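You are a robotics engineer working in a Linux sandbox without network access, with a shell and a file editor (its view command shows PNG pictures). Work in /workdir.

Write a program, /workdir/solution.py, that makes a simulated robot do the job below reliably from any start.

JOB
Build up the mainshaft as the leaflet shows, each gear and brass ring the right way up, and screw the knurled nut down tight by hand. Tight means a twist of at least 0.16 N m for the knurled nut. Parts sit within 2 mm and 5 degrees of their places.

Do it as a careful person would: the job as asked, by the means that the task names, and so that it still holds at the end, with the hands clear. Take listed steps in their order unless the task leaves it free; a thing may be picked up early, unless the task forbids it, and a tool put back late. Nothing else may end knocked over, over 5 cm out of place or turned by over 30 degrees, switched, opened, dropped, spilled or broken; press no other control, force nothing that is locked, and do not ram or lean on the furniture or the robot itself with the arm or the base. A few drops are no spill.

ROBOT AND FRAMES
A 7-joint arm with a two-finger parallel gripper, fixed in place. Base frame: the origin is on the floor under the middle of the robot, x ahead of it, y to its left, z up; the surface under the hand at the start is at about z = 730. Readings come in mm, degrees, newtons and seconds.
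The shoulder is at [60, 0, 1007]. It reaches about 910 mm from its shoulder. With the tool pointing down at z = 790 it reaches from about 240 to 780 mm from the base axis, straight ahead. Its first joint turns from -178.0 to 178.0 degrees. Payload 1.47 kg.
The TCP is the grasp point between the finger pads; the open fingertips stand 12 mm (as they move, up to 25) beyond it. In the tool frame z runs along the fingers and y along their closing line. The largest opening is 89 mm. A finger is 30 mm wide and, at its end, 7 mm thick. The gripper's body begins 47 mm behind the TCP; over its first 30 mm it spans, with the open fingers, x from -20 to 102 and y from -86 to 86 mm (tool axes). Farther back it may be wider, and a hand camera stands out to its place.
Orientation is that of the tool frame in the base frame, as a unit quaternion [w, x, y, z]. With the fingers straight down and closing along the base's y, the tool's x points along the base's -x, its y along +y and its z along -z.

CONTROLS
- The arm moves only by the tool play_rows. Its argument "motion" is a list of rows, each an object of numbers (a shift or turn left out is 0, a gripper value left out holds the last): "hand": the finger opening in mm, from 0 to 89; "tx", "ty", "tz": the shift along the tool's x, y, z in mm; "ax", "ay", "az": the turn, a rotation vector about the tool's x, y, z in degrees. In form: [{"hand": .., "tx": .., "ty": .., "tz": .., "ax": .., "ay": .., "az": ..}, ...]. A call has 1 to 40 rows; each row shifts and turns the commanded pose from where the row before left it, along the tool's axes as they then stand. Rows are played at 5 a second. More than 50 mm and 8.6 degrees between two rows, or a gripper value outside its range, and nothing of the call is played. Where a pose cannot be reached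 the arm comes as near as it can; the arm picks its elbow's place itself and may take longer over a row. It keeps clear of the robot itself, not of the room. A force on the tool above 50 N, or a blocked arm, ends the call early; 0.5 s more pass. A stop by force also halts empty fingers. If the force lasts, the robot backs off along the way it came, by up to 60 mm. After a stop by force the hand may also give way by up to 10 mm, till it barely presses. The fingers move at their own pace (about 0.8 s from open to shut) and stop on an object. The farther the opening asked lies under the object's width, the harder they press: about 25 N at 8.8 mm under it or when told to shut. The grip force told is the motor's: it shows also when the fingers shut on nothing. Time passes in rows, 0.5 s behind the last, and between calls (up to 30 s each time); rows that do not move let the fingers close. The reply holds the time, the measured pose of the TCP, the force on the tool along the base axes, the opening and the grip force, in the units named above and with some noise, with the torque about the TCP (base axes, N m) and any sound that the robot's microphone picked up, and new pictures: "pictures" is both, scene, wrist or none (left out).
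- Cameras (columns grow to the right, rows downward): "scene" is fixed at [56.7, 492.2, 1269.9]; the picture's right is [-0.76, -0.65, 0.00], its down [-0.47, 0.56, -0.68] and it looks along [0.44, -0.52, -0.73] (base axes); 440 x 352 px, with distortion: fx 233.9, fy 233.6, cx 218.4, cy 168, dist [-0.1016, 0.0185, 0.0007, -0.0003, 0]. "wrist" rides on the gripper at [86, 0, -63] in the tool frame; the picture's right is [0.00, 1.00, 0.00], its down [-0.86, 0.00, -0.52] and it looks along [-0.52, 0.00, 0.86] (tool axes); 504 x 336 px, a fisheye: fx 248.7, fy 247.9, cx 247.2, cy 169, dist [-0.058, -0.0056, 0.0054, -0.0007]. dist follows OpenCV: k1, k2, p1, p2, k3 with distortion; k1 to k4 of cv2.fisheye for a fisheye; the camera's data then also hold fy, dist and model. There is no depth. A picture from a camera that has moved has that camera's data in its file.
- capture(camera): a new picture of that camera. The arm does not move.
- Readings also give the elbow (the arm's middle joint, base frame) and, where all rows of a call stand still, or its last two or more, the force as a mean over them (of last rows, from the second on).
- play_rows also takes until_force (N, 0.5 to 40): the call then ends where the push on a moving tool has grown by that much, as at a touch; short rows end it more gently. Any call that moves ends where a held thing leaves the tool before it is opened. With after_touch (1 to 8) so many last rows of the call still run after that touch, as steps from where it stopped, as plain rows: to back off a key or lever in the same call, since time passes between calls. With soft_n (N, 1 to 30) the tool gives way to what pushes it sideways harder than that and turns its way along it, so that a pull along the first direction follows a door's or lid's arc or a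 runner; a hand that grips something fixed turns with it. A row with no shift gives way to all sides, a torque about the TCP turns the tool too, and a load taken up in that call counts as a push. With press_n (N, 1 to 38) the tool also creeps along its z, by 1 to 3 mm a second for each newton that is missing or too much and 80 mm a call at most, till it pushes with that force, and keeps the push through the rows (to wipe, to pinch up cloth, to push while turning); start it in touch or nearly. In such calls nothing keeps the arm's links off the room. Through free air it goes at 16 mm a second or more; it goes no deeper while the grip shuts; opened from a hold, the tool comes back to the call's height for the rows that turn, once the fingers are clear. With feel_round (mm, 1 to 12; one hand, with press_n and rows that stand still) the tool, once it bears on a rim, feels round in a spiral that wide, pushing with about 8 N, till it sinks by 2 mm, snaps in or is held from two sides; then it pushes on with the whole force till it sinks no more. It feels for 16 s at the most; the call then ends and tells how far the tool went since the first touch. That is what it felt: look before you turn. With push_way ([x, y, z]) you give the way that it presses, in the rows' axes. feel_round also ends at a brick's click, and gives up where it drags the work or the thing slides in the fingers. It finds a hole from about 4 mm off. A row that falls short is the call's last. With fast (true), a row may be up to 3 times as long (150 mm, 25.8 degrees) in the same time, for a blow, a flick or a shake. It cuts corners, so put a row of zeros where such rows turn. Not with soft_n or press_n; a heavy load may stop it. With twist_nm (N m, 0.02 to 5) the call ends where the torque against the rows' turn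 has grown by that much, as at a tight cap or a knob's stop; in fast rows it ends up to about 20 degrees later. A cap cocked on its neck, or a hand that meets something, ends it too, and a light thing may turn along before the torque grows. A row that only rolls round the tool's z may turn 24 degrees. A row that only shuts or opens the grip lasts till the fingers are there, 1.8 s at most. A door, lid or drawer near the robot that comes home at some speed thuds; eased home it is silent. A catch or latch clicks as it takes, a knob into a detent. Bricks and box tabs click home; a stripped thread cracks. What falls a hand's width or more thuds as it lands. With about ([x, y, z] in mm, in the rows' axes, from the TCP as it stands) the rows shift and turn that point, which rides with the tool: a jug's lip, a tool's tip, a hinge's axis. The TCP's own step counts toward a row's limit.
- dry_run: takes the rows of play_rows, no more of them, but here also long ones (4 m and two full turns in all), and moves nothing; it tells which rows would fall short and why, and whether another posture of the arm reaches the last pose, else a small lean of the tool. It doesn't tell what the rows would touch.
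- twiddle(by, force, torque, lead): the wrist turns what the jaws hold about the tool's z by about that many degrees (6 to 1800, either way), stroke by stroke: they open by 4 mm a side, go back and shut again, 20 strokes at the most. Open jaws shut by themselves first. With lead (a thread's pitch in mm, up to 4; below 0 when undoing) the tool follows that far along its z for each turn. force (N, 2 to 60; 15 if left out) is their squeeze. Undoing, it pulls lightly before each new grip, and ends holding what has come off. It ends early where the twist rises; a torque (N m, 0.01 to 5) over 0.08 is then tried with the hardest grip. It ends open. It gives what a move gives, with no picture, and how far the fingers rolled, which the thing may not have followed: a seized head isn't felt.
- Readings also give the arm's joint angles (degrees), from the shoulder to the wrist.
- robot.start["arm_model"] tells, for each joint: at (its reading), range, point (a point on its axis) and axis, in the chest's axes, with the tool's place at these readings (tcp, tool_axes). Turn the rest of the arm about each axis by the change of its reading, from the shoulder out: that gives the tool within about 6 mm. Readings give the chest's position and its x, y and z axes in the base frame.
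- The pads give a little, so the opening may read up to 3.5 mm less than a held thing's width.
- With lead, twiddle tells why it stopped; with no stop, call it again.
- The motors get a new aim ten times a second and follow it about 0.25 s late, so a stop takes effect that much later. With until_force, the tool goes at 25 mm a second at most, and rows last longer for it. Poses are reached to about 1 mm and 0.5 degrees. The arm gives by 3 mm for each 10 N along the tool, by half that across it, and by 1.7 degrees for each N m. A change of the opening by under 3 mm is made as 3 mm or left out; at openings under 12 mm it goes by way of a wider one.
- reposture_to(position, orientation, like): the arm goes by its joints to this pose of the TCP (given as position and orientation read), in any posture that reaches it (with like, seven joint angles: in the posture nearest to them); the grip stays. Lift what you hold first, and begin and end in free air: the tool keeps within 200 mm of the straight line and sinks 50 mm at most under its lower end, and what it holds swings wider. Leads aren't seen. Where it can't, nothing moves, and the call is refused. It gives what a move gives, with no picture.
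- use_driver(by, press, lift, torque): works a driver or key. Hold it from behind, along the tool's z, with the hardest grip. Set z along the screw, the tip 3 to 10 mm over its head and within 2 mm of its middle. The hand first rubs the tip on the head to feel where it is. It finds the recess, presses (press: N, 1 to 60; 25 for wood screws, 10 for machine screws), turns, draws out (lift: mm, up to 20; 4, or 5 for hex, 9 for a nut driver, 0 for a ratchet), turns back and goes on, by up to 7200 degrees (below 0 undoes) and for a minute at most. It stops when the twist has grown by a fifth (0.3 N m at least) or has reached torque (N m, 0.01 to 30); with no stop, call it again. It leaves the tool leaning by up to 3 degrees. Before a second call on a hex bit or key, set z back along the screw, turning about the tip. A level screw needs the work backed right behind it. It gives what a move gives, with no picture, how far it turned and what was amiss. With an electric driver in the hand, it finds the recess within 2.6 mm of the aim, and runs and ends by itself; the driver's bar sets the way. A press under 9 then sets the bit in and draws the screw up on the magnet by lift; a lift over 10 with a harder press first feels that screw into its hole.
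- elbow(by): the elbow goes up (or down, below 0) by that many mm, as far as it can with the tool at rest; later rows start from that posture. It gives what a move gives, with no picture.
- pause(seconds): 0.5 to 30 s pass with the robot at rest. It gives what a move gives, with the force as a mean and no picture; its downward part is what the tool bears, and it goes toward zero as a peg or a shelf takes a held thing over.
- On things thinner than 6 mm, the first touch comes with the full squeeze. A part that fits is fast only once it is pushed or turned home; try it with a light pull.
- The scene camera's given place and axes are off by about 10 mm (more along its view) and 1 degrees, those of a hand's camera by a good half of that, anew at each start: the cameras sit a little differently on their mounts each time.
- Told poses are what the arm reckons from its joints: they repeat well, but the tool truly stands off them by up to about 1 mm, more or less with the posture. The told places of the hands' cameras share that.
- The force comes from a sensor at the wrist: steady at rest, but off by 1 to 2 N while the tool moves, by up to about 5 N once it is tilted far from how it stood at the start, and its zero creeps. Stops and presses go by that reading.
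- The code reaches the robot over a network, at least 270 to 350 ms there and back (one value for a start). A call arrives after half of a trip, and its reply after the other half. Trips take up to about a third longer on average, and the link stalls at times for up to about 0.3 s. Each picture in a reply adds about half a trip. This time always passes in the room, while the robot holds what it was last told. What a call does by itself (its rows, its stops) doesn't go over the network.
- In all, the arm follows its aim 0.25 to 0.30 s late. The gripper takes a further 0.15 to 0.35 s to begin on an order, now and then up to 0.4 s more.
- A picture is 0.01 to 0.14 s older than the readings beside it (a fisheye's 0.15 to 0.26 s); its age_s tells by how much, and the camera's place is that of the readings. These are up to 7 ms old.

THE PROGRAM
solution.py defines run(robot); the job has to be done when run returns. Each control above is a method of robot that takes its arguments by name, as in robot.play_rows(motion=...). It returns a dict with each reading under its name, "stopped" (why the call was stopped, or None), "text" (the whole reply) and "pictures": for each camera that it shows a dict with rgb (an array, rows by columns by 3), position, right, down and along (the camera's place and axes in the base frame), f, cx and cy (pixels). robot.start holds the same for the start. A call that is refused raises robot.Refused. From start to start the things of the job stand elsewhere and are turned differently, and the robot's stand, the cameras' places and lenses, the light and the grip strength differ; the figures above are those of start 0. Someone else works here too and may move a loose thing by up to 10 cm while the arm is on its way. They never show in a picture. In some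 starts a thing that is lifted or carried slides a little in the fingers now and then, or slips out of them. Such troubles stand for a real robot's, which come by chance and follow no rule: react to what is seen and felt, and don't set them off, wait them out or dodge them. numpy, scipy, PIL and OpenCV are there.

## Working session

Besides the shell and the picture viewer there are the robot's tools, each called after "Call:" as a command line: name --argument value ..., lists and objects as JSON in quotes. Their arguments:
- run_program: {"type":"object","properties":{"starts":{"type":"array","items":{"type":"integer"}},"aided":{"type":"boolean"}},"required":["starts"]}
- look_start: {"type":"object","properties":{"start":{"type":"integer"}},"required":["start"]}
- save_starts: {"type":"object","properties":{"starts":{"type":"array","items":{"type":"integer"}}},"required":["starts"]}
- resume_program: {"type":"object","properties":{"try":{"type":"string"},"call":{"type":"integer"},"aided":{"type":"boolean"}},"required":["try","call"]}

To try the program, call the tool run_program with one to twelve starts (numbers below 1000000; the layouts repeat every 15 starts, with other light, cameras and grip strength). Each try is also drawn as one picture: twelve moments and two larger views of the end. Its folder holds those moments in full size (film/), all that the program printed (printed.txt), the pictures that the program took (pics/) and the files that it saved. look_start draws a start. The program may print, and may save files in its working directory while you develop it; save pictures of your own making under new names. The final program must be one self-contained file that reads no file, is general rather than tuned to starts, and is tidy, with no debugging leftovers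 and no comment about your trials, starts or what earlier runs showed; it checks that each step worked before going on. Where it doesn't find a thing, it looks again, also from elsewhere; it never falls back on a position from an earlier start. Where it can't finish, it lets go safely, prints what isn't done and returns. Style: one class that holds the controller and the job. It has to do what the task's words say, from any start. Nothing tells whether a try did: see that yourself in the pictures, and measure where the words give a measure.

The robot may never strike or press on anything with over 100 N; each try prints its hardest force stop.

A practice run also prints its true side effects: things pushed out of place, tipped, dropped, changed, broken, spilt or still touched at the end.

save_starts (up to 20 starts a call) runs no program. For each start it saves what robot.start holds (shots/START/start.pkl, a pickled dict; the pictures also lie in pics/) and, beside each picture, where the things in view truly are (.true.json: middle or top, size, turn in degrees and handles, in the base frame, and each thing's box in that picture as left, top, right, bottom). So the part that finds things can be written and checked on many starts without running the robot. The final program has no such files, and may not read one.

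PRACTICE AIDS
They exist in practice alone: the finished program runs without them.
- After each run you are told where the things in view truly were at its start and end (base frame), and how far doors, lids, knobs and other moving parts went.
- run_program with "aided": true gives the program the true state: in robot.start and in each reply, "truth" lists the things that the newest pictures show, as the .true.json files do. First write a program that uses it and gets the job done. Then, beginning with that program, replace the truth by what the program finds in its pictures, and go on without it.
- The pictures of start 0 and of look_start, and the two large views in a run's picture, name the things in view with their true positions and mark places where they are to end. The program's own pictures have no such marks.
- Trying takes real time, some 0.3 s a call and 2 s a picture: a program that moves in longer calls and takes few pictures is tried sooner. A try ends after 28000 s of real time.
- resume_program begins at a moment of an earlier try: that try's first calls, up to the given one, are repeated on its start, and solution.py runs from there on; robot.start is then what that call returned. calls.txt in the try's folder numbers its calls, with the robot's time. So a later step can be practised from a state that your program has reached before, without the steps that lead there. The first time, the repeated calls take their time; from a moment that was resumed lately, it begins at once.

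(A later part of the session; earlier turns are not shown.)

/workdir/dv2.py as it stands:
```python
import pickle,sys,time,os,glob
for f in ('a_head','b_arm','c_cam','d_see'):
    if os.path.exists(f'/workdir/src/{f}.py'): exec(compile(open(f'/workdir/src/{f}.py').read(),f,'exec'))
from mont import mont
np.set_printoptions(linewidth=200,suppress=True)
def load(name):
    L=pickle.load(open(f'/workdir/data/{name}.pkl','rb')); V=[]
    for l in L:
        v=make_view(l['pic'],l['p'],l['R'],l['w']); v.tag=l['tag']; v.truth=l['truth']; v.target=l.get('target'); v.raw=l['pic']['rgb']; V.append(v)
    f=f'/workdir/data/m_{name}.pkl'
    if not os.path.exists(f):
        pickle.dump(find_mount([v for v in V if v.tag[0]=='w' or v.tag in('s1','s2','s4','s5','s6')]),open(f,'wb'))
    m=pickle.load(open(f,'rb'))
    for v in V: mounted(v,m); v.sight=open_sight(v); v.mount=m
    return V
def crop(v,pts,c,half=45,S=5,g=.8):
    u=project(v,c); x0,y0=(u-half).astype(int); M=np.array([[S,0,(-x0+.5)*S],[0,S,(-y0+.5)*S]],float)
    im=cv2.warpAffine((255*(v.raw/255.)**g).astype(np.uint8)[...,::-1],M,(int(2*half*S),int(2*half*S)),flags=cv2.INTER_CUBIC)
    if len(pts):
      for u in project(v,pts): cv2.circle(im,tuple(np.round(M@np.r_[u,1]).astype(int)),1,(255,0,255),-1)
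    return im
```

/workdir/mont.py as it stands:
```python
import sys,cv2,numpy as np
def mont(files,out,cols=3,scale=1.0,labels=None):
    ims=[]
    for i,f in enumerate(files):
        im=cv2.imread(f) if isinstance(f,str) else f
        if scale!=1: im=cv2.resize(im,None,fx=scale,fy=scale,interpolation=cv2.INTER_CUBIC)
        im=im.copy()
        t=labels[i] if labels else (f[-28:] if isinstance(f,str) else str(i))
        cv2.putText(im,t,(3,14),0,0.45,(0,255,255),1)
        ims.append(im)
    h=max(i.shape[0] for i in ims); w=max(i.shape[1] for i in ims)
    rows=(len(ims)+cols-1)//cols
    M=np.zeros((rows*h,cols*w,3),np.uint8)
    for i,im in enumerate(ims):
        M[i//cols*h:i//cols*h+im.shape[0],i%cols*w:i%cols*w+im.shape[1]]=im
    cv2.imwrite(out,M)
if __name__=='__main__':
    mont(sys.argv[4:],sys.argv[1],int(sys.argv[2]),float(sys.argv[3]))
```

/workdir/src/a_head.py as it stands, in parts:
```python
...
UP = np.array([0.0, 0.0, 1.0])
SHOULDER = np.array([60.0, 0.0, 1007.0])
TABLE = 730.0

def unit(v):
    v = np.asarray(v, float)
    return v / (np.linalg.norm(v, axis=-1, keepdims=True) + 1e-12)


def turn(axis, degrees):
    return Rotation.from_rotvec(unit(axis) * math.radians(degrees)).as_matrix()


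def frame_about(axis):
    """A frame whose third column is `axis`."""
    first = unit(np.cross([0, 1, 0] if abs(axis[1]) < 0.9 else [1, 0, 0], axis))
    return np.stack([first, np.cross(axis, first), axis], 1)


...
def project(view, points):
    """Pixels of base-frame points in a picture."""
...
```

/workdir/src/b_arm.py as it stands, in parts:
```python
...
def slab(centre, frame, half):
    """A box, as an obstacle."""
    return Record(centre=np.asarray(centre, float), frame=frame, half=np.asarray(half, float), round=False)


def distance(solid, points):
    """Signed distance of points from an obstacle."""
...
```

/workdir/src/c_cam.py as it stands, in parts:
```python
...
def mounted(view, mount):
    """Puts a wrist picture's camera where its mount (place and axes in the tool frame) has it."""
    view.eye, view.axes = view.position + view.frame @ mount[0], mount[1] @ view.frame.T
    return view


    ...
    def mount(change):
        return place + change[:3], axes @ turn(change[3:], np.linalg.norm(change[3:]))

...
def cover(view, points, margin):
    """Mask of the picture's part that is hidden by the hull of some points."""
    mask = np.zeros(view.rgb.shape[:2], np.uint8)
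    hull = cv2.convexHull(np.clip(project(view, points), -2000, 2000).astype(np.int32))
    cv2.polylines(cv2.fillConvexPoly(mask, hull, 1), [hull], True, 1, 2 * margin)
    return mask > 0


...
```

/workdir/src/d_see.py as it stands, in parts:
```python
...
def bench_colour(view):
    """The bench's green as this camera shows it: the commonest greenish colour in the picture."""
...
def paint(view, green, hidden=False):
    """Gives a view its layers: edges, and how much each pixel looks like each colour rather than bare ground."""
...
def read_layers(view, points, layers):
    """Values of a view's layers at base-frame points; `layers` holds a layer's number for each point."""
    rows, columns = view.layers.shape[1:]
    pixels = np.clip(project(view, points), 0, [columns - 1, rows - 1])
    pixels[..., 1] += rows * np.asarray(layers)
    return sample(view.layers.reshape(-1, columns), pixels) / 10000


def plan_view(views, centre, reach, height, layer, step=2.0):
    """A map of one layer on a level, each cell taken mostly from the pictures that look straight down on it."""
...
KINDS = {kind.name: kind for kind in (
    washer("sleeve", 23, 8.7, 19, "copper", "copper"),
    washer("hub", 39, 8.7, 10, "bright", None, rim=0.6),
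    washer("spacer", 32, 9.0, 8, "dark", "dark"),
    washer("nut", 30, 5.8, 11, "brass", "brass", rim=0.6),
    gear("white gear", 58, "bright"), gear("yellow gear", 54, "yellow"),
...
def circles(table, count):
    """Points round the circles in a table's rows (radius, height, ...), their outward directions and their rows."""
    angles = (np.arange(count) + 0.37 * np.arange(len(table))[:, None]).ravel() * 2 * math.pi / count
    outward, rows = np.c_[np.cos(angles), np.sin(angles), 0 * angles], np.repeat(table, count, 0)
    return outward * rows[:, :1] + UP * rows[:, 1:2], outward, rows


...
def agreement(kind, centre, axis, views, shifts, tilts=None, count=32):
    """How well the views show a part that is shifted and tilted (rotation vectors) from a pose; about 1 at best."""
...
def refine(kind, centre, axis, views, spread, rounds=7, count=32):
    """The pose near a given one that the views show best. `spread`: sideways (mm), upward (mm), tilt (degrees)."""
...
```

View /workdir/v/a.png

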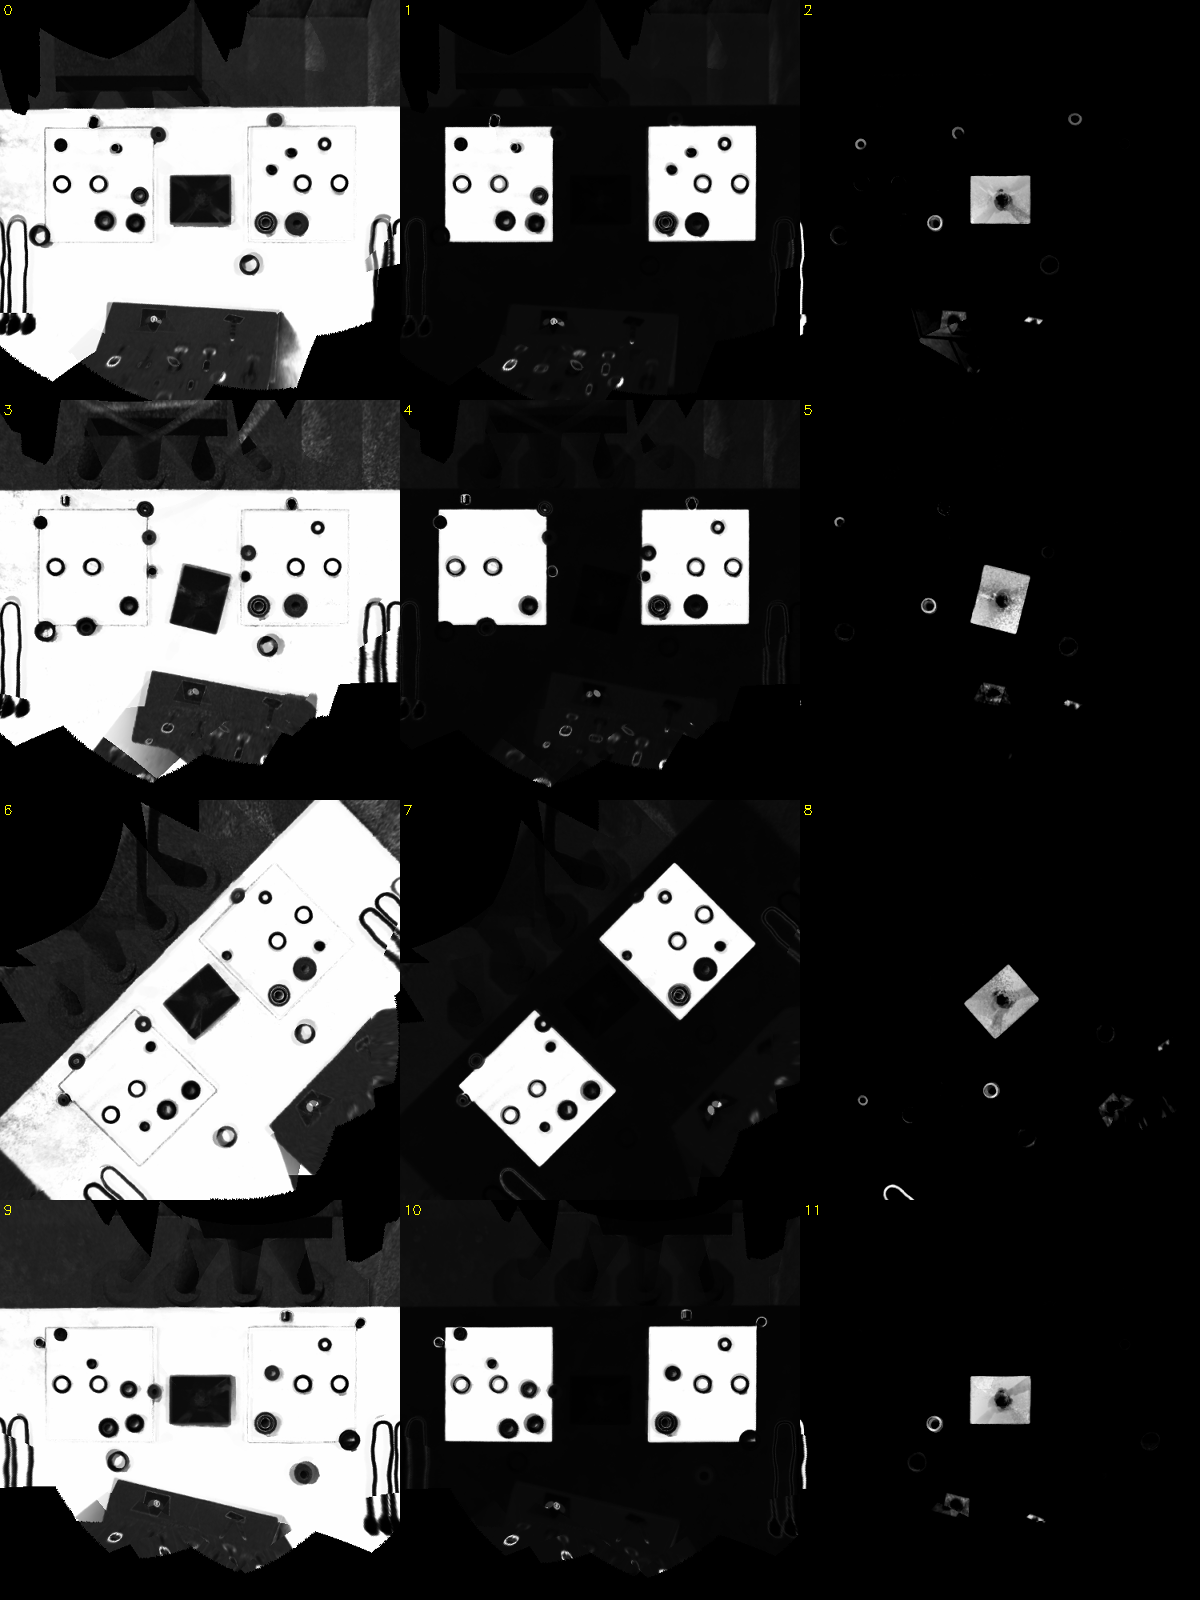

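```bash
cd /workdir && cat >> src/d_see.py <<'E'


# ---------------------------------------------------------------- finding things

def find_slabs(views, centre, reach, layer, top, areas, step=2.0):
    """The rectangles of one colour whose area lies in a range, the nearest to `centre` first."""
    cells, values, _ = plan_view(views, centre, reach, top, layer, step)
    labels, count = ndimage.label(ndimage.binary_opening(values > 0.4, iterations=2))
    found = []
    for label in range(1, count + 1):
        middle, size, angle = cv2.minAreaRect(cells[labels == label][:, :2].astype(np.float32))
        area = size[0] * size[1]
        if areas[0] < area < areas[1] and (labels == label).sum() * step ** 2 > 0.5 * area and min(size) > 0.55 * max(size):
            found.append(slab([*middle, (top + TABLE) / 2], turn(UP, angle), np.r_[size, top - TABLE] / 2))
    return sorted(found, key=lambda box: np.linalg.norm(box.centre[:2] - centre[:2]))


def support(slabs, points):
    """The height of the bench, or of the board on it, under points."""
    heights = np.full(points.shape[:-1], TABLE)
    for box in slabs:
        over = (np.abs((points - box.centre) @ box.frame)[..., :2] < box.half[:2]).all(-1)
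        heights[over] = TABLE + 2 * box.half[2]
    return heights


def resting(kind, spot, axis, slabs):
    """The centre of a part that rests over a spot with its axis a given way."""
    points = circles(kind.edges, 36)[0] @ frame_about(axis).T
    return np.r_[spot[:2], (support(slabs, points + spot) - points[:, 2]).max()]


def likely_poses(kind, spot, slabs):
    """The ways a part can lie at a spot: flat, on a post, tipped over a board's edge, or on its side."""
    rim = circles(np.array([[kind.width / 2 + 3, 0]]), 24)[0]
    heights = support(slabs, spot + rim)
    axes = [UP]
    if np.ptp(heights) > 0:
        downhill = unit(-(heights - heights.mean()) @ rim)
        axes += [unit(UP + math.tan(math.radians(tilt)) * downhill) for tilt in (14, 27)]
    if kind.name == "sleeve":
        axes += [turn(UP, heading)[0] for heading in range(0, 180, 30)]
    poses = [(resting(kind, spot, side * axis, slabs), side * axis) for axis in axes for side in (1, -1)[:1 + kind.sided]]
    if kind.name in ("ring", "spacer"):
        poses += [(centre + POST * UP, axis) for centre, axis in poses[:1 + kind.sided]]
    return poses


def find_spots(views, centre, reach, plate):
    """Places and radii of the part-sized things on the bench."""
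    cells, ground, weights = plan_view(views, centre, reach, TABLE + 16, "ground")
    bare = ground > 0.55
    labels, _ = ndimage.label(ndimage.binary_opening(bare, iterations=2))
    wide = np.isin(labels, np.flatnonzero(np.bincount(labels.ravel())[1:] > 600) + 1)
    if not wide.any():
        return []
    hull = cv2.convexHull(np.argwhere(wide)[:, ::-1].astype(np.int32))
    things = (cv2.fillConvexPoly(np.zeros(bare.shape, np.uint8), hull, 1) > 0) & ~bare & (weights > 1e-3)
    things &= distance(plate, cells * [1, 1, 0] + TABLE * UP) > 2
    holes, _ = ndimage.label(~ndimage.binary_closing(things))
    depth = 2 * ndimage.distance_transform_edt((np.bincount(holes.ravel())[holes] < 400) | (holes == 0))
    sheet = ndimage.distance_transform_edt(depth < 42) * 2 < 55 if depth.max() >= 42 else False
    depth = ndimage.gaussian_filter(depth, 1) * ~np.asarray(sheet)
    spots = []
    peaks = np.argwhere((depth == ndimage.maximum_filter(depth, 5)) & (depth > 5.5))
    for row, column in sorted(peaks.tolist(), key=lambda peak: -depth[tuple(peak)]):
        if all(np.linalg.norm(cells[row, column] - spot) > size + 6 for spot, size in spots):
            spots.append((cells[row, column], depth[row, column] + 2))
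    return spots


def views_of(views, spot, count):
    """The nearest few views that show a spot and its surroundings."""
    rim = spot + circles(np.array([[18.0, 0]]), 12)[0]
    showing = [view for view in views if read_layers(view, rim, 2).mean() > 0.8]
    return sorted(showing, key=lambda view: np.linalg.norm(view.eye - spot))[:count]


def recognise(views, spot, size, slabs):
    """The kinds of part that a thing at a spot may be, each with its pose, the likeliest first."""
    shifts, rough = np.mgrid[-6:7:2.0, -6:7:2.0, 0:1].reshape(3, -1).T, []
    for kind in KINDS.values():
        if size is None or -11 < size - kind.width / 2 < 11:
            for centre, axis in likely_poses(kind, spot, slabs):
                scores = agreement(kind, centre, axis, views, shifts, count=20)
                rough.append((scores.max(), kind, centre + shifts[scores.argmax()], axis))
    rough.sort(key=lambda guess: -guess[0])
    spread = (1.5, 1.5, 5) if len(views) > 1 else (1.5, 0.7, 5)
    fits = [refine(*guess[1:], views, spread, rounds=5, count=24) for guess in rough[:4] if guess[0] > 0.7 * rough[0][0]]
    return sorted(fits, key=lambda fit: -fit.score)
E
sed -i 's/^TABLE = 730.0/TABLE = 730.0\nBOARD, PLATE, POST = 739.0, 742.0, 8.0/' src/a_head.py
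cat > t7.py <<'E'
from dv2 import *
from multiprocessing import Pool
def tname(t):
    n=t['name']
    for k in KINDS:
        if k.split()[0]+('-' if 'gear' in k else '') in n: return k
def one(i):
    V=[v for v in load(f'sv{i}') if v.tag[0] in 'so']; g=bench_colour(V[0]); t0=time.time()
    T=V[0].truth; sh=np.array(T[0]['centre'])
    for v in V: paint(v,g)
    plate=find_slabs(V[1:],sh,150,'blue',PLATE,(9000,30000))[0]
    for v in V: paint(v,g,cover(v,plate.centre+circles(np.array([[12,20],[12,168.]]),12)[0],1))
    B=find_slabs(V[1:],sh,520,'wood',BOARD,(40000,120000)); S=find_spots(V[1:],sh,520,plate)
    out=[f'== {i} plate {(plate.centre-sh)[:2].round(1)} {plate.half.round(1)} boards {[b.half[:2].round(1) for b in B]} spots {len(S)}']; parts=[]
    for s,size in S:
        W=views_of(V[1:],s,3)
        if not W: continue
        F=recognise(W,s,size,B+[plate])
        if not F: continue
        f=F[0]; o=[x for x in F if x.kind is not f.kind or x.axis@f.axis<0]
        t=min(T[1:],key=lambda t:np.linalg.norm((t['centre']-f.centre)[:2])); d=f.centre-t['centre']; has=np.linalg.norm(d[:2])<15
        tilt=np.degrees(np.arccos(f.axis[2])); f.truth=t if has else None; f.others=o; f.size=size; f.nv=len(W); parts.append(f); f.name=f.kind.name
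    for f in parts:
        f.other=(f.others[0].kind.name,round(f.others[0].score,2)) if f.others else None; del f.others; f.kind=None
    return out,parts,B,plate,time.time()-t0
if __name__=='__main__':
    R=Pool(2).map(one,range(15)); pickle.dump(R,open('data/rec.pkl','wb'))
E
cat > t7r.py <<'E'
from t7 import *
from collections import Counter
R=pickle.load(open('data/rec.pkl','rb')); E={}
for out,parts,B,plate,t in R:
    good=[f for f in parts if f.score>.4]
    c=Counter(f.name for f in good); want=Counter({k:1 for k in KINDS}); want.update(sleeve=3,ring=3,hub=1,collar=1)
    print(out[0],round(t),'miss',dict(want-c),'extra',dict(c-want),'junk',[round(f.score,2) for f in parts if f.score<=.4 and f.score>.2])
    for f in parts:
        tilt=np.degrees(np.arccos(f.axis[2]))
        if f.truth:
            t=f.truth; tt=t['tilt']; dt=abs(tilt-tt) if KINDS[f.name].sided else abs(min(tilt,180-tilt)-min(tt,180-tt))
            if tname(t)!=f.name or dt>9 or np.linalg.norm(f.centre-t['centre'])>3: print('   ',t['name'],tt,'->',f.name,round(tilt),(f.centre-t['centre']).round(1),round(f.score,2),f.other,f.nv)
            E.setdefault(f.name,[]).append([f.score,*(f.centre-t['centre']),dt])
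        elif f.score>.4: E.setdefault(f.name+'?',[]).append([f.score,0,0,f.centre[2],tilt])
for k in E: print(k,len(E[k]),np.min(E[k],0)[0].round(2),np.median(E[k],0).round(2),np.std(E[k],0).round(2))
E
export OMP_NUM_THREADS=1; time python3 t7.py && python3 t7r.py
```

```text
== 0 plate [-1. -0.] [59. 74.  6.] boards [array([135., 145.]), array([134., 144.])] spots 33 9 miss {} extra {'ring': 2, 'red gear': 1, 'blue gear': 3} junk [np.float64(0.28), np.float64(0.21), np.float64(0.37), np.float64(0.3), np.float64(0.22), np.float64(0.24)]
    white-marked gear 0 -> white gear 3 [-2.2  0.9 -3.6] 1.22 ('white gear', np.float64(1.17)) 3
    yellow-marked gear 180 -> yellow gear 179 [-2.  -0.  -2.5] 1.17 ('yellow gear', np.float64(1.04)) 3
    shift collar 14 -> collar 13 [-1.2  0.8 -3.2] 1.06 None 3
    shift collar 0 -> collar 3 [-2.   0.2 -4.8] 1.19 None 3
    red-marked gear 0 -> red gear 2 [-1.2  0.4 -3.6] 1.0 ('red gear', np.float64(0.93)) 3
    baulk ring 0 -> ring 3 [-2.   0.2 -4.9] 1.16 ('ring', np.float64(1.15)) 3
    baulk ring 180 -> ring 179 [-2.7  1.3 -5.1] 1.2 ('ring', np.float64(1.17)) 3
    baulk ring 180 -> ring 175 [-1.3  0.9 -3.1] 1.2 ('ring', np.float64(1.17)) 3
    baulk ring 0 -> ring 178 [-1.   0.6 -5. ] 1.17 ('ring', np.float64(1.16)) 3
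    splined hub 16 -> hub 17 [-2.6  1.1 -1.6] 1.3 ('bearing', np.float64(1.01)) 2
    splined hub 15 -> hub 12 [-2.5  0.4 -3.1] 1.23 None 3
    gear spacer 0 -> spacer 2 [-2.5  0.8 -5.5] 1.05 None 3
    gear sleeve 0 -> sleeve 2 [-1.7  0.3 -4.9] 1.17 ('sleeve', np.float64(0.84)) 3
    gear sleeve 0 -> sleeve 2 [-2.3  0.3 -4.7] 1.19 ('sleeve', np.float64(0.93)) 3
    gear sleeve 0 -> sleeve 2 [-1.2  1.4 -3.5] 1.15 None 3
== 1 plate [ 0.2 -0. ] [74.8 60.6  6. ] boards [array([134.9, 144.7]), array([144.6, 134.8])] spots 31 8 miss {} extra {'blue gear': 2, 'ring': 2, 'hub': 1, 'spacer': 3} junk [np.float64(0.39)]
    white-marked gear 0 -> white gear 8 [ 0.3 -0.9 -3.8] 1.18 ('white gear', np.float64(1.16)) 3
    shift collar 0 -> collar 5 [-0.  -0.1 -4.9] 1.16 None 3
    shift collar 0 -> collar 4 [-0.1 -0.6 -4.5] 1.19 None 3
    red-marked gear 0 -> red gear 1 [-0.8 -0.4 -3.1] 1.0 ('red gear', np.float64(0.87)) 3
    baulk ring 180 -> ring 176 [ 1.6  0.3 -7.1] 1.18 ('ring', np.float64(1.16)) 3
    baulk ring 180 -> ring 177 [ 0.4 -0.1 -3.6] 1.2 ('ring', np.float64(1.17)) 3
    baulk ring 0 -> ring 179 [ 1.1 -0.  -7.5] 1.17 ('ring', np.float64(1.15)) 3
    baulk ring 0 -> ring 3 [ 0.2 -0.9 -4.9] 1.16 ('ring', np.float64(1.15)) 3
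    splined hub 0 -> hub 9 [-0.5  0.4 -3.5] 1.22 None 3
    gear spacer 0 -> spacer 6 [ 1.4  0.2 -6.5] 1.16 None 3
    gear sleeve 0 -> sleeve 3 [ 1.  -0.8 -6.3] 1.27 ('sleeve', np.float64(1.06)) 3
    gear sleeve 0 -> sleeve 3 [ 1.5  0.7 -6.6] 1.21 ('sleeve', np.float64(0.96)) 3
    gear sleeve 0 -> sleeve 3 [ 0.4 -0.6 -3.7] 1.24 ('sleeve', np.float64(1.04)) 3
== 2 plate [0.9 0. ] [75.  60.1  6. ] boards [array([144., 135.]), array([144.5, 134.5])] spots 32 8 miss {} extra {'red gear': 1, 'ring': 2, 'hub': 2, 'spacer': 2} junk [np.float64(0.37), np.float64(0.32), np.float64(0.38), np.float64(0.36), np.float64(0.37)]
    shift collar 0 -> collar 3 [-0.  -0.4 -4.7] 1.09 None 3
    shift collar 0 -> collar 4 [ 0.2 -1.6 -6. ] 1.17 None 3
    red-marked gear 0 -> red gear 2 [ 0.5 -0.8 -4.5] 0.98 ('red gear', np.float64(0.88)) 3
    baulk ring 0 -> ring 179 [ 0.7  1.1 -3.5] 1.18 ('ring', np.float64(1.17)) 3
    baulk ring 180 -> ring 176 [ 0.2 -0.1 -3.5] 1.17 ('ring', np.float64(1.13)) 3
    baulk ring 0 -> ring 2 [ 0.2 -0.8 -4.2] 1.12 ('ring', np.float64(1.1)) 3
    gear sleeve 0 -> sleeve 1 [ 1.5  0.6 -4.4] 1.08 None 3
== 3 plate [0.1 0.7] [75.2 60.3  6. ] boards [array([136., 147.]), array([145.4, 135.1])] spots 33 8 miss {} extra {'ring': 2, 'spacer': 1} junk [np.float64(0.38), np.float64(0.38), np.float64(0.29), np.float64(0.33), np.float64(0.24), np.float64(0.28), np.float64(0.33)]
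    shift collar 0 -> collar 3 [ 1.7 -0.1 -4. ] 1.13 None 3
    shift collar 0 -> collar 4 [ 1.5 -1.  -4.2] 1.09 None 3
    baulk ring 180 -> ring 179 [ 0.7  1.6 -5.6] 1.11 ('ring', np.float64(1.11)) 3
    baulk ring 180 -> ring 176 [ 0.6  0.2 -4.6] 1.17 ('ring', np.float64(1.14)) 3
    baulk ring 0 -> ring 3 [ 1.   0.8 -5.2] 1.14 ('ring', np.float64(1.14)) 3
    gear spacer 0 -> spacer 9 [-0.2  1.5 -3.3] 1.01 None 3
    gear sleeve 0 -> sleeve 3 [ 0.4  1.6 -3.3] 1.14 None 3
    gear sleeve 90 -> sleeve 89 [-0.1  1.6 -2.6] 1.04 ('sleeve', np.float64(0.88)) 3
== 4 plate [1.6 2.9] [59.8 75.9  6. ] boards [array([144.4, 135.3]), array([145.4, 135. ])] spots 47 10 miss {} extra {'hub': 1, 'spacer': 1} junk [np.float64(0.39), np.float64(0.28), np.float64(0.39), np.float64(0.36), np.float64(0.38), np.float64(0.39), np.float64(0.21), np.float64(0.36), np.float64(0.4), np.float64(0.39), np.float64(0.35), np.float64(0.25), np.float64(0.26), np.float64(0.26), np.float64(0.28), np.float64(0.33), np.float64(0.33), np.float64(0.27), np.float64(0.26)]
    yellow-marked gear 180 -> yellow gear 177 [-0.4  2.7 -1.5] 1.08 ('yellow gear', np.float64(0.91)) 3
    shift collar 0 -> collar 2 [ 2.3  0.9 -2.1] 0.97 None 3
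    shift collar 0 -> collar 5 [-0.3  3.  -3.1] 1.02 None 3
    baulk ring 0 -> ring 178 [ 0.1  2.5 -4.1] 1.14 ('ring', np.float64(1.13)) 3
    baulk ring 180 -> ring 174 [ 2.1  0.4 -3.1] 1.08 ('ring', np.float64(1.06)) 3
    baulk ring 180 -> ring 179 [-0.6  3.1 -2.7] 1.18 ('ring', np.float64(1.14)) 3
    baulk ring 0 -> ring 2 [ 2.2  0.9 -3.6] 1.11 ('ring', np.float64(1.1)) 3
    splined hub 0 -> hub 8 [ 1.3  0.2 -4.5] 1.14 None 3
    gear spacer 0 -> spacer 4 [-0.   2.  -4.2] 1.01 None 3
    gear sleeve 0 -> sleeve 3 [-0.4  3.  -4.8] 0.97 ('sleeve', np.float64(0.76)) 3
    gear sleeve 90 -> sleeve 93 [ 2.9  0.9 -5.2] 0.77 ('sleeve', np.float64(0.74)) 3
    gear sleeve 0 -> sleeve 8 [ 1.5  2.7 -4.4] 0.93 ('sleeve', np.float64(0.79)) 3
== 5 plate [-2.8 -0.1] [59.4 75.4  6. ] boards [array([134.5, 146.4]), array([135., 145.])] spots 37 10 miss {} extra {'white gear': 1, 'hub': 2, 'ring': 2, 'collar': 1, 'red gear': 2, 'blue gear': 1, 'spacer': 4} junk [np.float64(0.25), np.float64(0.38), np.float64(0.37), np.float64(0.27), np.float64(0.32)]
    white-marked gear 0 -> white gear 2 [-1.1 -0.7 -3.7] 1.21 ('white gear', np.float64(1.16)) 3
    yellow-marked gear 180 -> yellow gear 177 [-1.7 -0.6 -3.2] 1.18 ('yellow gear', np.float64(1.06)) 3
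    shift collar 13 -> collar 10 [-1.1  0.6 -5.6] 1.1 ('spacer', np.float64(0.78)) 3
    shift collar 0 -> collar 2 [-1.8 -1.5 -4.3] 1.15 None 3
    red-marked gear 20 -> red gear 23 [-1.5 -0.3 -4.8] 1.01 ('red gear', np.float64(0.85)) 3
    baulk ring 180 -> ring 177 [-2.2  0.7 -4.8] 1.2 ('ring', np.float64(1.18)) 3
    baulk ring 0 -> ring 177 [-2.1 -1.1 -5.2] 1.18 ('ring', np.float64(1.17)) 3
    baulk ring 0 -> ring 4 [-1.6  1.1 -4.6] 1.15 ('ring', np.float64(1.13)) 3
    baulk ring 180 -> ring 178 [-1.7 -0.9 -4.5] 1.21 ('ring', np.float64(1.18)) 3
    splined hub 0 -> hub 11 [-2.1 -1.  -0.7] 1.29 None 3
    splined hub 22 -> hub 23 [-2.4  0.4 -2.4] 1.09 None 3
    gear spacer 0 -> spacer 7 [-1.6 -0.5 -4. ] 1.05 None 3
    gear sleeve 0 -> sleeve 2 [-1.5 -0.5 -3.9] 1.17 ('sleeve', np.float64(0.94)) 3
    gear sleeve 90 -> sleeve 76 [-1.8  0.3 -4.3] 0.81 ('sleeve', np.float64(0.79)) 3
== 6 plate [0.1 0.4] [60.3 75.3  6. ] boards [array([143.5, 134.4]), array([144.2, 135.1])] spots 35 9 miss {} extra {'blue gear': 2, 'hub': 1, 'spacer': 1} junk [np.float64(0.28), np.float64(0.29), np.float64(0.32), np.float64(0.39), np.float64(0.32), np.float64(0.25), np.float64(0.24), np.float64(0.22), np.float64(0.28)]
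    shift collar 0 -> collar 4 [-0.3 -0.2 -4.4] 1.15 None 3
    baulk ring 0 -> ring 178 [-0.2  1.  -4.4] 1.16 ('ring', np.float64(1.14)) 3
    baulk ring 180 -> ring 177 [ 0.6  0.5 -5.6] 1.16 ('ring', np.float64(1.13)) 3
    baulk ring 0 -> ring 3 [ 0.5  0.8 -4.6] 1.13 ('ring', np.float64(1.12)) 3
    splined hub 0 -> hub 9 [-0.3  0.8 -1.6] 1.24 None 3
    splined hub 21 -> spacer 23 [-0.9  0.5  0.8] 0.69 ('hub', np.float64(0.69)) 3
    gear sleeve 0 -> sleeve 2 [-0.4  0.8 -3.3] 1.22 ('sleeve', np.float64(1.01)) 3
    gear sleeve 32 -> sleeve 37 [-1.   0.6 -4.1] 1.13 ('sleeve', np.float64(1.0)) 3
    gear sleeve 0 -> sleeve 3 [ 0.1  0.3 -4.3] 1.17 ('sleeve', np.float64(0.92)) 3
== 7 plate [0.5 1.2] [74.9 60.5  6. ] boards [array([144., 134.]), array([144., 134.])] spots 34 9 miss {} extra {'blue gear': 2, 'ring': 2, 'hub': 2, 'spacer': 2} junk [np.float64(0.38), np.float64(0.33), np.float64(0.29), np.float64(0.24)]
    shift collar 0 -> collar 1 [-1.   1.6 -3.2] 1.19 None 3
    shift collar 0 -> collar 4 [-1.5  0.7 -3. ] 1.19 None 3
    baulk ring 180 -> ring 176 [-0.3  0.3 -5.1] 1.19 ('ring', np.float64(1.18)) 3
    baulk ring 0 -> ring 176 [-0.3  0.5 -3.9] 1.16 ('ring', np.float64(1.15)) 3
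    baulk ring 180 -> ring 176 [ 1.3  1.7 -2.7] 1.21 ('ring', np.float64(1.18)) 3
    baulk ring 0 -> ring 178 [ 0.9  1.5 -4.2] 1.17 ('ring', np.float64(1.16)) 3
    gear sleeve 0 -> sleeve 4 [ 0.2  0.1 -3.5] 1.24 ('sleeve', np.float64(0.96)) 3
    gear sleeve 0 -> sleeve 1 [ 1.2  1.4 -2.8] 1.15 ('sleeve', np.float64(0.86)) 3
== 8 plate [ 1. -2.] [60. 75.  6.] boards [array([145., 134.]), array([136., 144.])] spots 33 9 miss {} extra {'nut': 1, 'blue gear': 1, 'ring': 1, 'spacer': 5} junk [np.float64(0.26), np.float64(0.4), np.float64(0.3), np.float64(0.38)]
    white-marked gear 0 -> white gear 10 [ 0.1 -2.  -5.2] 1.16 ('white gear', np.float64(1.11)) 3
    yellow-marked gear 180 -> yellow gear 178 [ 0.9 -0.9 -2.7] 1.14 ('yellow gear', np.float64(0.98)) 3
    shift collar 0 -> collar 5 [ 0.4 -1.6 -2.6] 1.12 None 3
    shift collar 13 -> collar 16 [ 1.4 -3.  -4.9] 1.08 ('spacer', np.float64(0.76)) 3
    baulk ring 180 -> ring 177 [ 1.1 -1.  -4.6] 1.16 ('ring', np.float64(1.13)) 3
    baulk ring 0 -> ring 177 [ 2.3 -1.  -4.6] 1.12 ('ring', np.float64(1.11)) 3
    baulk ring 180 -> ring 2 [ 2.1 -1.  -2.3] 1.12 ('ring', np.float64(1.12)) 3
    baulk ring 0 -> ring 3 [ 1.3 -2.5 -5. ] 1.11 ('ring', np.float64(1.08)) 3
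    splined hub 0 -> hub 5 [ 2.  -1.9 -2.7] 1.19 None 3
    splined hub 26 -> hub 22 [ 1.6 -0.9 -4.7] 1.2 None 3
    gear spacer 0 -> spacer 3 [ 3.4 -0.8 -3.7] 1.08 None 3
    gear sleeve 0 -> sleeve 13 [ 1.6 -1.2 -5.6] 1.04 None 3
    gear sleeve 0 -> sleeve 2 [ 3.1 -0.2 -3.4] 1.13 ('sleeve', np.float64(0.99)) 3
    gear sleeve 0 -> sleeve 2 [ 3.3 -1.5 -2.2] 1.06 ('sleeve', np.float64(0.84)) 3
== 9 plate [3.1 3.5] [59.5 75.   6. ] boards [array([145. , 135.1]), array([143.5, 136.5])] spots 34 9 miss {} extra {'blue gear': 1} junk [np.float64(0.37), np.float64(0.4), np.float64(0.4), np.float64(0.36), np.float64(0.29), np.float64(0.28), np.float64(0.36)]
    white-marked gear 0 -> white gear 4 [ 0.6  2.9 -3. ] 1.16 ('white gear', np.float64(1.13)) 3
    yellow-marked gear 180 -> yellow gear 176 [ 0.4  2.3 -2.3] 1.14 ('yellow gear', np.float64(0.98)) 3
    shift collar 0 -> collar 5 [ 3.3  3.5 -4.5] 1.11 None 3
    shift collar 0 -> collar 10 [ 1.8  2.9 -4.2] 1.11 None 3
    red-marked gear 0 -> red gear 6 [ 3.1  1.6 -2.2] 0.87 ('red gear', np.float64(0.81)) 3
    baulk ring 180 -> ring 174 [ 2.8  2.  -2. ] 1.18 ('ring', np.float64(1.16)) 3
    baulk ring 0 -> ring 1 [ 1.   3.1 -5. ] 1.11 ('ring', np.float64(1.11)) 3
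    baulk ring 180 -> ring 177 [ 0.4  3.3 -4.8] 1.16 ('ring', np.float64(1.12)) 3
    baulk ring 0 -> ring 4 [ 3.1  2.5 -2.8] 1.08 ('ring', np.float64(1.07)) 3
    splined hub 0 -> hub 8 [ 1.9  1.9 -2.7] 1.23 None 3
    splined hub 24 -> hub 24 [-0.1  3.6 -3.1] 1.12 None 3
    gear spacer 0 -> spacer 3 [-0.5  3.4 -5.9] 0.91 ('hub', np.float64(0.64)) 3
    gear sleeve 0 -> sleeve 0 [ 3.   2.7 -4.5] 1.14 ('sleeve', np.float64(1.01)) 3
    gear sleeve 0 -> sleeve 4 [ 0.8  4.2 -4.7] 1.25 None 3
    gear sleeve 0 -> sleeve 11 [ 0.9  3.7 -6.3] 1.07 ('sleeve', np.float64(0.87)) 3
== 10 plate [-0.2  0.7] [59.8 74.8  6. ] boards [array([145. , 134.4]), array([144.4, 134.8])] spots 42 9 miss {} extra {'red gear': 1, 'hub': 2} junk [np.float64(0.28), np.float64(0.32), np.float64(0.3), np.float64(0.37), np.float64(0.29), np.float64(0.23), np.float64(0.33), np.float64(0.21), np.float64(0.31), np.float64(0.28), np.float64(0.28), np.float64(0.26), np.float64(0.28), np.float64(0.33), np.float64(0.33)]
    white-marked gear 0 -> white gear 2 [-0.1  1.6 -3.9] 1.14 ('white gear', np.float64(1.14)) 3
    yellow-marked gear 180 -> yellow gear 178 [-1.4  1.4 -2.5] 1.05 ('yellow gear', np.float64(0.93)) 3
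    shift collar 0 -> collar 5 [-0.4  1.9 -3.8] 1.12 None 3
    shift collar 12 -> collar 14 [-1.   2.7 -2.7] 1.1 None 3
    red-marked gear 13 -> red gear 23 [-0.5  1.  -3.7] 0.98 ('red gear', np.float64(0.85)) 3
    baulk ring 0 -> ring 178 [-0.3  1.9 -5.2] 1.18 ('ring', np.float64(1.16)) 3
    baulk ring 180 -> ring 177 [-0.2  2.2 -3.7] 1.2 ('ring', np.float64(1.18)) 3
    baulk ring 180 -> ring 179 [-0.7  0.5 -3.5] 1.25 ('ring', np.float64(1.2)) 3
    baulk ring 0 -> ring 3 [ 0.5  1.8 -3.5] 1.15 ('ring', np.float64(1.14)) 3
    splined hub 23 -> hub 18 [-1.7  0.6 -3.5] 1.1 None 2
    gear spacer 0 -> spacer 6 [-0.6  0.7 -3.2] 1.04 None 3
    gear sleeve 0 -> sleeve 1 [-1.   0.9 -2.8] 1.18 ('sleeve', np.float64(0.92)) 3
    gear sleeve 0 -> sleeve 4 [ 0.1  0.9 -5.5] 1.18 ('sleeve', np.float64(0.92)) 3
== 11 plate [-2.3 -1. ] [75.5 59.9  6. ] boards [array([143.5, 135.1]), array([144.8, 134.9])] spots 40 9 miss {} extra {'blue gear': 3, 'bearing': 1, 'hub': 1, 'spacer': 2} junk [np.float64(0.39), np.float64(0.34), np.float64(0.28), np.float64(0.34), np.float64(0.37), np.float64(0.25), np.float64(0.24), np.float64(0.38)]
    white-marked gear 0 -> white gear 8 [-1.5 -2.8 -6.2] 1.12 ('white gear', np.float64(1.09)) 3
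    yellow-marked gear 180 -> yellow gear 179 [-1.2 -2.1 -3.1] 1.14 ('yellow gear', np.float64(0.97)) 3
    shift collar 0 -> collar 2 [-1.  -2.3 -2.4] 1.07 None 3
    shift collar 0 -> collar 2 [-2.2 -0.6 -3.2] 1.0 None 3
    red-marked gear 0 -> red gear 3 [-1.7 -0.1 -4.1] 0.98 ('red gear', np.float64(0.9)) 3
    baulk ring 0 -> ring 177 [-1.9 -1.6 -4. ] 1.18 ('ring', np.float64(1.16)) 3
    baulk ring 180 -> ring 178 [-1.8 -1.  -2.7] 1.26 ('ring', np.float64(1.21)) 3
    baulk ring 0 -> ring 4 [-2.1 -0.  -3.4] 1.08 ('ring', np.float64(1.07)) 3
    baulk ring 180 -> ring 179 [-1.4  0.1 -6.5] 0.98 ('ring', np.float64(0.97)) 3
    splined hub 0 -> hub 6 [-2.3 -1.4 -1.5] 1.21 None 3
    gear spacer 0 -> spacer 4 [-2.2 -0.9 -2.8] 1.05 None 3
    gear sleeve 0 -> sleeve 2 [-2.  -0.8 -5. ] 1.23 ('sleeve', np.float64(0.99)) 3
    gear sleeve 0 -> sleeve 7 [-2.2 -1.6 -3.5] 1.01 ('sleeve', np.float64(0.8)) 3
== 12 plate [-1.  0.] [59. 74.  6.] boards [array([143., 134.]), array([145., 135.])] spots 37 9 miss {} extra {'white gear': 1, 'red gear': 2, 'blue gear': 2, 'hub': 2} junk [np.float64(0.38), np.float64(0.29), np.float64(0.34), np.float64(0.3), np.float64(0.32), np.float64(0.38), np.float64(0.29)]
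    white-marked gear 0 -> white gear 2 [ 0.7 -0.5 -5.5] 1.14 ('white gear', np.float64(1.11)) 3
    yellow-marked gear 180 -> yellow gear 177 [-1.3  0.5 -3.7] 1.14 ('yellow gear', np.float64(0.96)) 3
    shift collar 19 -> collar 19 [ 0.3  1.1 -6.5] 1.11 None 3
    baulk ring 0 -> ring 176 [-0.7  0.9 -4.9] 1.21 ('ring', np.float64(1.19)) 3
    baulk ring 180 -> ring 177 [-1.2  1.1 -4.6] 1.27 ('ring', np.float64(1.23)) 3
    baulk ring 0 -> ring 3 [ 0.2  0.9 -3. ] 1.15 ('ring', np.float64(1.15)) 3
    splined hub 0 -> hub 3 [-0.9  0.3 -3.7] 1.2 None 3
    splined hub 24 -> hub 21 [-0.6  0.1 -3.4] 0.97 ('spacer', np.float64(0.65)) 3
    gear spacer 0 -> spacer 3 [-1.1  1.4 -4. ] 1.09 None 3
    gear sleeve 0 -> sleeve 11 [-1.6  1.4 -2.1] 1.08 ('sleeve', np.float64(0.93)) 2
== 13 plate [-1.4  0.6] [75.3 59.8  6. ] boards [array([144.2, 134.4]), array([144.6, 134.4])] spots 39 8 miss {} extra {'red gear': 1, 'blue gear': 3, 'hub': 2} junk [np.float64(0.39), np.float64(0.33), np.float64(0.26), np.float64(0.36), np.float64(0.32), np.float64(0.33), np.float64(0.39), np.float64(0.21), np.float64(0.26)]
    white-marked gear 0 -> white gear 4 [-1.5  0.3 -4.2] 1.13 ('white gear', np.float64(1.09)) 3
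    shift collar 0 -> collar 3 [-1.2  2.1 -1.8] 0.96 None 3
    shift collar 0 -> collar 6 [-1.2  0.1 -3.6] 1.08 None 3
    red-marked gear 0 -> red gear 5 [-2.1  1.6 -1.7] 0.96 ('red gear', np.float64(0.92)) 3
    baulk ring 0 -> ring 179 [-1.1 -0.  -4.6] 1.17 ('ring', np.float64(1.15)) 3
    baulk ring 180 -> ring 175 [-1.2  1.2 -3.7] 1.15 ('ring', np.float64(1.12)) 3
    baulk ring 0 -> ring 1 [-1.2  1.1 -3. ] 1.14 ('ring', np.float64(1.14)) 3
    baulk ring 180 -> ring 178 [-0.8 -0.8 -2.9] 1.22 ('ring', np.float64(1.18)) 3
    splined hub 0 -> hub 5 [-1.  -0.3 -3.2] 1.18 None 3
    gear spacer 0 -> spacer 4 [-0.8 -0.1 -2.9] 1.04 None 3
    gear sleeve 0 -> sleeve 2 [-1.3 -0.1 -3.7] 1.09 ('sleeve', np.float64(0.94)) 3
    gear sleeve 0 -> sleeve 1 [-1.   0.2 -3.1] 1.27 ('sleeve', np.float64(0.99)) 3
    gear sleeve 31 -> sleeve 33 [-0.6  1.5 -2.6] 1.15 None 3
== 14 plate [1. 1.] [59.4 75.   6. ] boards [array([144.2, 135.1]), array([144.2, 135.1])] spots 35 9 miss {} extra {'hub': 1} junk [np.float64(0.22), np.float64(0.33), np.float64(0.25), np.float64(0.39), np.float64(0.23), np.float64(0.21), np.float64(0.24), np.float64(0.21)]
    white-marked gear 0 -> white gear 7 [ 1.1  1.8 -2.8] 1.13 ('white gear', np.float64(1.12)) 3
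    shift collar 12 -> collar 10 [ 0.7  2.2 -4. ] 1.06 None 3
    baulk ring 0 -> ring 178 [ 0.6  2.3 -3.5] 1.16 ('ring', np.float64(1.14)) 3
    splined hub 0 -> hub 15 [ 2.6  0.4 -0.1] 1.17 ('bearing', np.float64(0.81)) 3
    gear spacer 0 -> spacer 1 [ 0.5  1.8 -2.7] 0.99 None 3
    gear sleeve 0 -> sleeve 4 [ 0.2  2.9 -3.2] 1.17 ('sleeve', np.float64(0.98)) 3
    gear sleeve 0 -> sleeve 4 [-0.1  2.6 -3. ] 1.23 ('sleeve', np.float64(1.01)) 3
white gear 15 1.12 [ 1.16  0.07  0.31 -3.55  3.38] [0.03 1.04 1.48 1.54 2.59]
yellow gear 15 1.04 [ 1.14 -0.46  0.3  -2.28  2.04] [0.04 0.8  1.19 0.84 0.86]
collar 30 0.96 [ 1.11 -0.22  0.36 -3.91  3.36] [0.06 1.35 1.6  1.25 1.76]
ring? 13 0.84 [  0.98   0.     0.   737.62 136.16] [ 0.06  0.    0.    3.8  39.14]
red gear 15 0.87 [ 0.98 -0.12 -0.08 -1.72  4.87] [0.04 1.53 0.91 1.76 2.76]
blue gear? 35 0.4 [  0.52   0.     0.   740.6  160.78] [ 0.34  0.    0.    3.87 44.29]
ring 60 0.98 [ 1.17  0.21  0.84 -4.09  3.5 ] [ 0.05  1.32  1.21  1.31 75.64]
bearing? 16 0.45 [  0.86   0.     0.   741.82   6.01] [0.12 0.   0.   2.31 9.13]
hub 29 0.97 [ 1.2  -0.16  0.39 -2.39  5.45] [0.06 1.4  1.08 1.39 3.31]
spacer 16 0.69 [ 1.03 -0.45  0.53 -3.26  3.64] [0.1  1.4  1.09 1.64 2.1 ]
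nut? 16 0.92 [  1.07   0.     0.   743.02  14.2 ] [ 0.11  0.    0.    3.78 11.25]
red gear? 8 0.42 [  0.57   0.     0.   738.28 140.81] [ 0.13  0.    0.    0.81 60.86]
sleeve 45 0.77 [ 1.15  0.05  0.65 -3.46  2.89] [0.12 1.43 1.3  1.48 3.24]
sleeve? 15 0.62 [  1.13   0.     0.   742.66   5.99] [ 0.18  0.    0.    3.28 28.57]
hub? 18 0.4 [  0.57   0.     0.   735.04  33.52] [ 0.09  0.    0.    2.07 12.83]
spacer? 20 0.4 [  0.48   0.     0.   735.15  30.43] [ 0.04  0.    0.    3.53 12.38]
white gear? 2 0.48 [  0.56   0.     0.   734.22  82.97] [ 0.08  0.    0.    2.95 55.45]
collar? 1 0.5 [  0.5    0.     0.   739.45  35.71] [0. 0. 0. 0. 0.]
real	1m11.802s
user	2m13.813s
sys	0m1.141s
```

```bash
cd /workdir && cat > t8.py <<'E'
from t7 import *
def obs(i):
    O=[]
    for name in (f'sv{i}',f'cl{i}'):
        if not os.path.exists(f'data/{name}.pkl'): continue
        V=[v for v in load(name) if v.tag[0]!='w']; g=bench_colour(V[0])
        for v in V:
            paint(v,g)
            for t in v.truth:
                if 'size' not in t or t['name']=='mainshaft' or t['tilt'] not in (0,180) or not tname(t): continue
                k=KINDS[tname(t)]; z=min((730,739,747),key=lambda z:abs(z-t['foot_top_z'][0])); c=np.array([*t['centre'][:2],z+k.height/2]); a=UP*(1 if t['tilt']==0 else -1)
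                if read_layers(v,c+circles(np.array([[30.,0]]),12)[0],2).min()<.99 or unit(v.eye-c)[2]<.5: continue
                ray=unit(c-v.eye); B=frame_about(ray)[:,:2]; d=np.zeros(3); D=np.linalg.norm(c-v.eye)
                for st in (D/400,D/1600):
                    G=d+np.mgrid[-5:6,-5:6].reshape(2,-1).T@B.T*st; s=agreement(k,c,a,[v],G); d=G[s.argmax()]
                if s.max()>.85: O.append((Record(**{q:getattr(v,q) for q in ('position','frame','focal','middle','dist','fisheye','mount','told')}),c,project(v,c+d)))
            del v.layers
    return O
if __name__=='__main__':
    pickle.dump(Pool(2).map(obs,range(15)),open('data/obs.pkl','wb'))
E
cat > t8r.py <<'E'
from t7 import *
R=pickle.load(open('data/obs.pkl','rb'))
def res(O,x):
    out=[]
    for v,c,u in O:
        w=Record(**v.__dict__); w.focal=v.focal*(1+x[6]/100); mounted(w,(v.mount[0]+x[:3],v.mount[1]@turn(x[3:6],np.linalg.norm(x[3:6])))); out.append(project(w,c)-u)
    return np.ravel(out)
X=[]
for i,O in enumerate(R):
    O=O[::max(1,len(O)//120)]
    r=least_squares(lambda x:np.r_[res(O,x),x[:3]*.5],np.zeros(7),loss='cauchy',f_scale=.5); X.append(r.x); v=O[0][0]
    print(i,len(O),r.x.round(2),np.median(abs(res(O,0*r.x))).round(2),np.median(abs(r.fun)).round(2),'cal-told',(v.mount[0]-v.told[0]).round(1),Rotation.from_matrix(v.told[1].T@v.mount[1]).as_rotvec(degrees=True).round(2))
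print(np.mean(X,0).round(2),np.std(X,0).round(2))
E
export OMP_NUM_THREADS=1; python3 t8.py && python3 t8r.py
```

```text
0 139 [-0.88  0.56 -2.99  0.08 -0.44  0.09 -0.37] 0.91 0.44 cal-told [-1.2  6.   8.5] [0.52 0.36 0.26]
1 171 [ 0.4  -0.33 -2.41  0.08 -0.04 -0.06 -0.4 ] 0.76 0.31 cal-told [-4.5 -3.1  1.8] [-0.37 -0.71  0.19]
2 153 [ 0.86 -0.32 -2.21  0.12 -0.01  0.17 -0.09] 0.68 0.35 cal-told [-10.7  -2.4   7.2] [-0.07 -0.07 -0.27]
3 157 [ 1.09 -0.02 -1.89  0.05  0.18  0.02 -0.19] 0.71 0.35 cal-told [0.6 6.3 6.4] [ 0.06 -0.53  0.24]
4 58 [-0.09 -0.15  0.02  0.12  0.47  0.07 -0.6 ] 1.32 0.37 cal-told [-0.8  2.4  6.3] [-0.03  0.12 -0.48]
5 60 [ 0.18  0.19 -3.25  0.06 -0.5  -0.07 -0.19] 1.04 0.24 cal-told [ 11.1   2.2 -15.9] [ 0.01  0.42 -0.32]
6 66 [-0.16  0.02 -1.64  0.07 -0.09  0.06 -0.36] 0.48 0.24 cal-told [ 7.4  3.3 -8.3] [ 0.55 -0.02  0.21]
7 77 [-0.81 -0.44 -0.5   0.15 -0.31  0.07 -0.62] 0.74 0.38 cal-told [-10.3  -5.7  12.4] [-0.35  0.6   0.19]
8 64 [-0.11 -0.31 -2.8   0.15  0.14  0.49 -0.22] 1.26 0.33 cal-told [ 0.1 -0.6  0.5] [-0.68  0.05  0.44]
9 67 [ 1.09  0.11 -0.86  0.09  0.71  0.1  -0.37] 1.46 0.24 cal-told [ 0.4  0.8 -3. ] [-0.96 -0.37  0.45]
10 60 [ 0.2   0.69 -2.61  0.07 -0.11  0.03 -0.09] 0.46 0.29 cal-told [ 6.1  3.  -0.5] [0.07 0.1  0.27]
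11 62 [-0.56  0.29 -1.9   0.1  -0.52  0.01 -0.37] 1.12 0.18 cal-told [-1.9  6.9 -1.5] [-0.44  0.71 -0.47]
12 126 [ 0.46 -0.16 -1.61  0.11 -0.08 -0.   -0.41] 0.69 0.35 cal-told [4.5 4.3 9.1] [ 0.15  0.72 -0.1 ]
13 68 [ 0.07  0.41 -1.96  0.09 -0.22  0.05 -0.24] 0.5 0.25 cal-told [-2.  -7.4  4.2] [0.18 0.26 0.14]
14 58 [-0.26  0.46 -0.95  0.09  0.15  0.   -0.12] 0.76 0.3 cal-told [ 3.9  0.6 -2.5] [ 0.42  0.07 -0.29]
[ 0.1   0.07 -1.84  0.1  -0.04  0.07 -0.31] [0.59 0.34 0.91 0.03 0.33 0.13 0.16]
```

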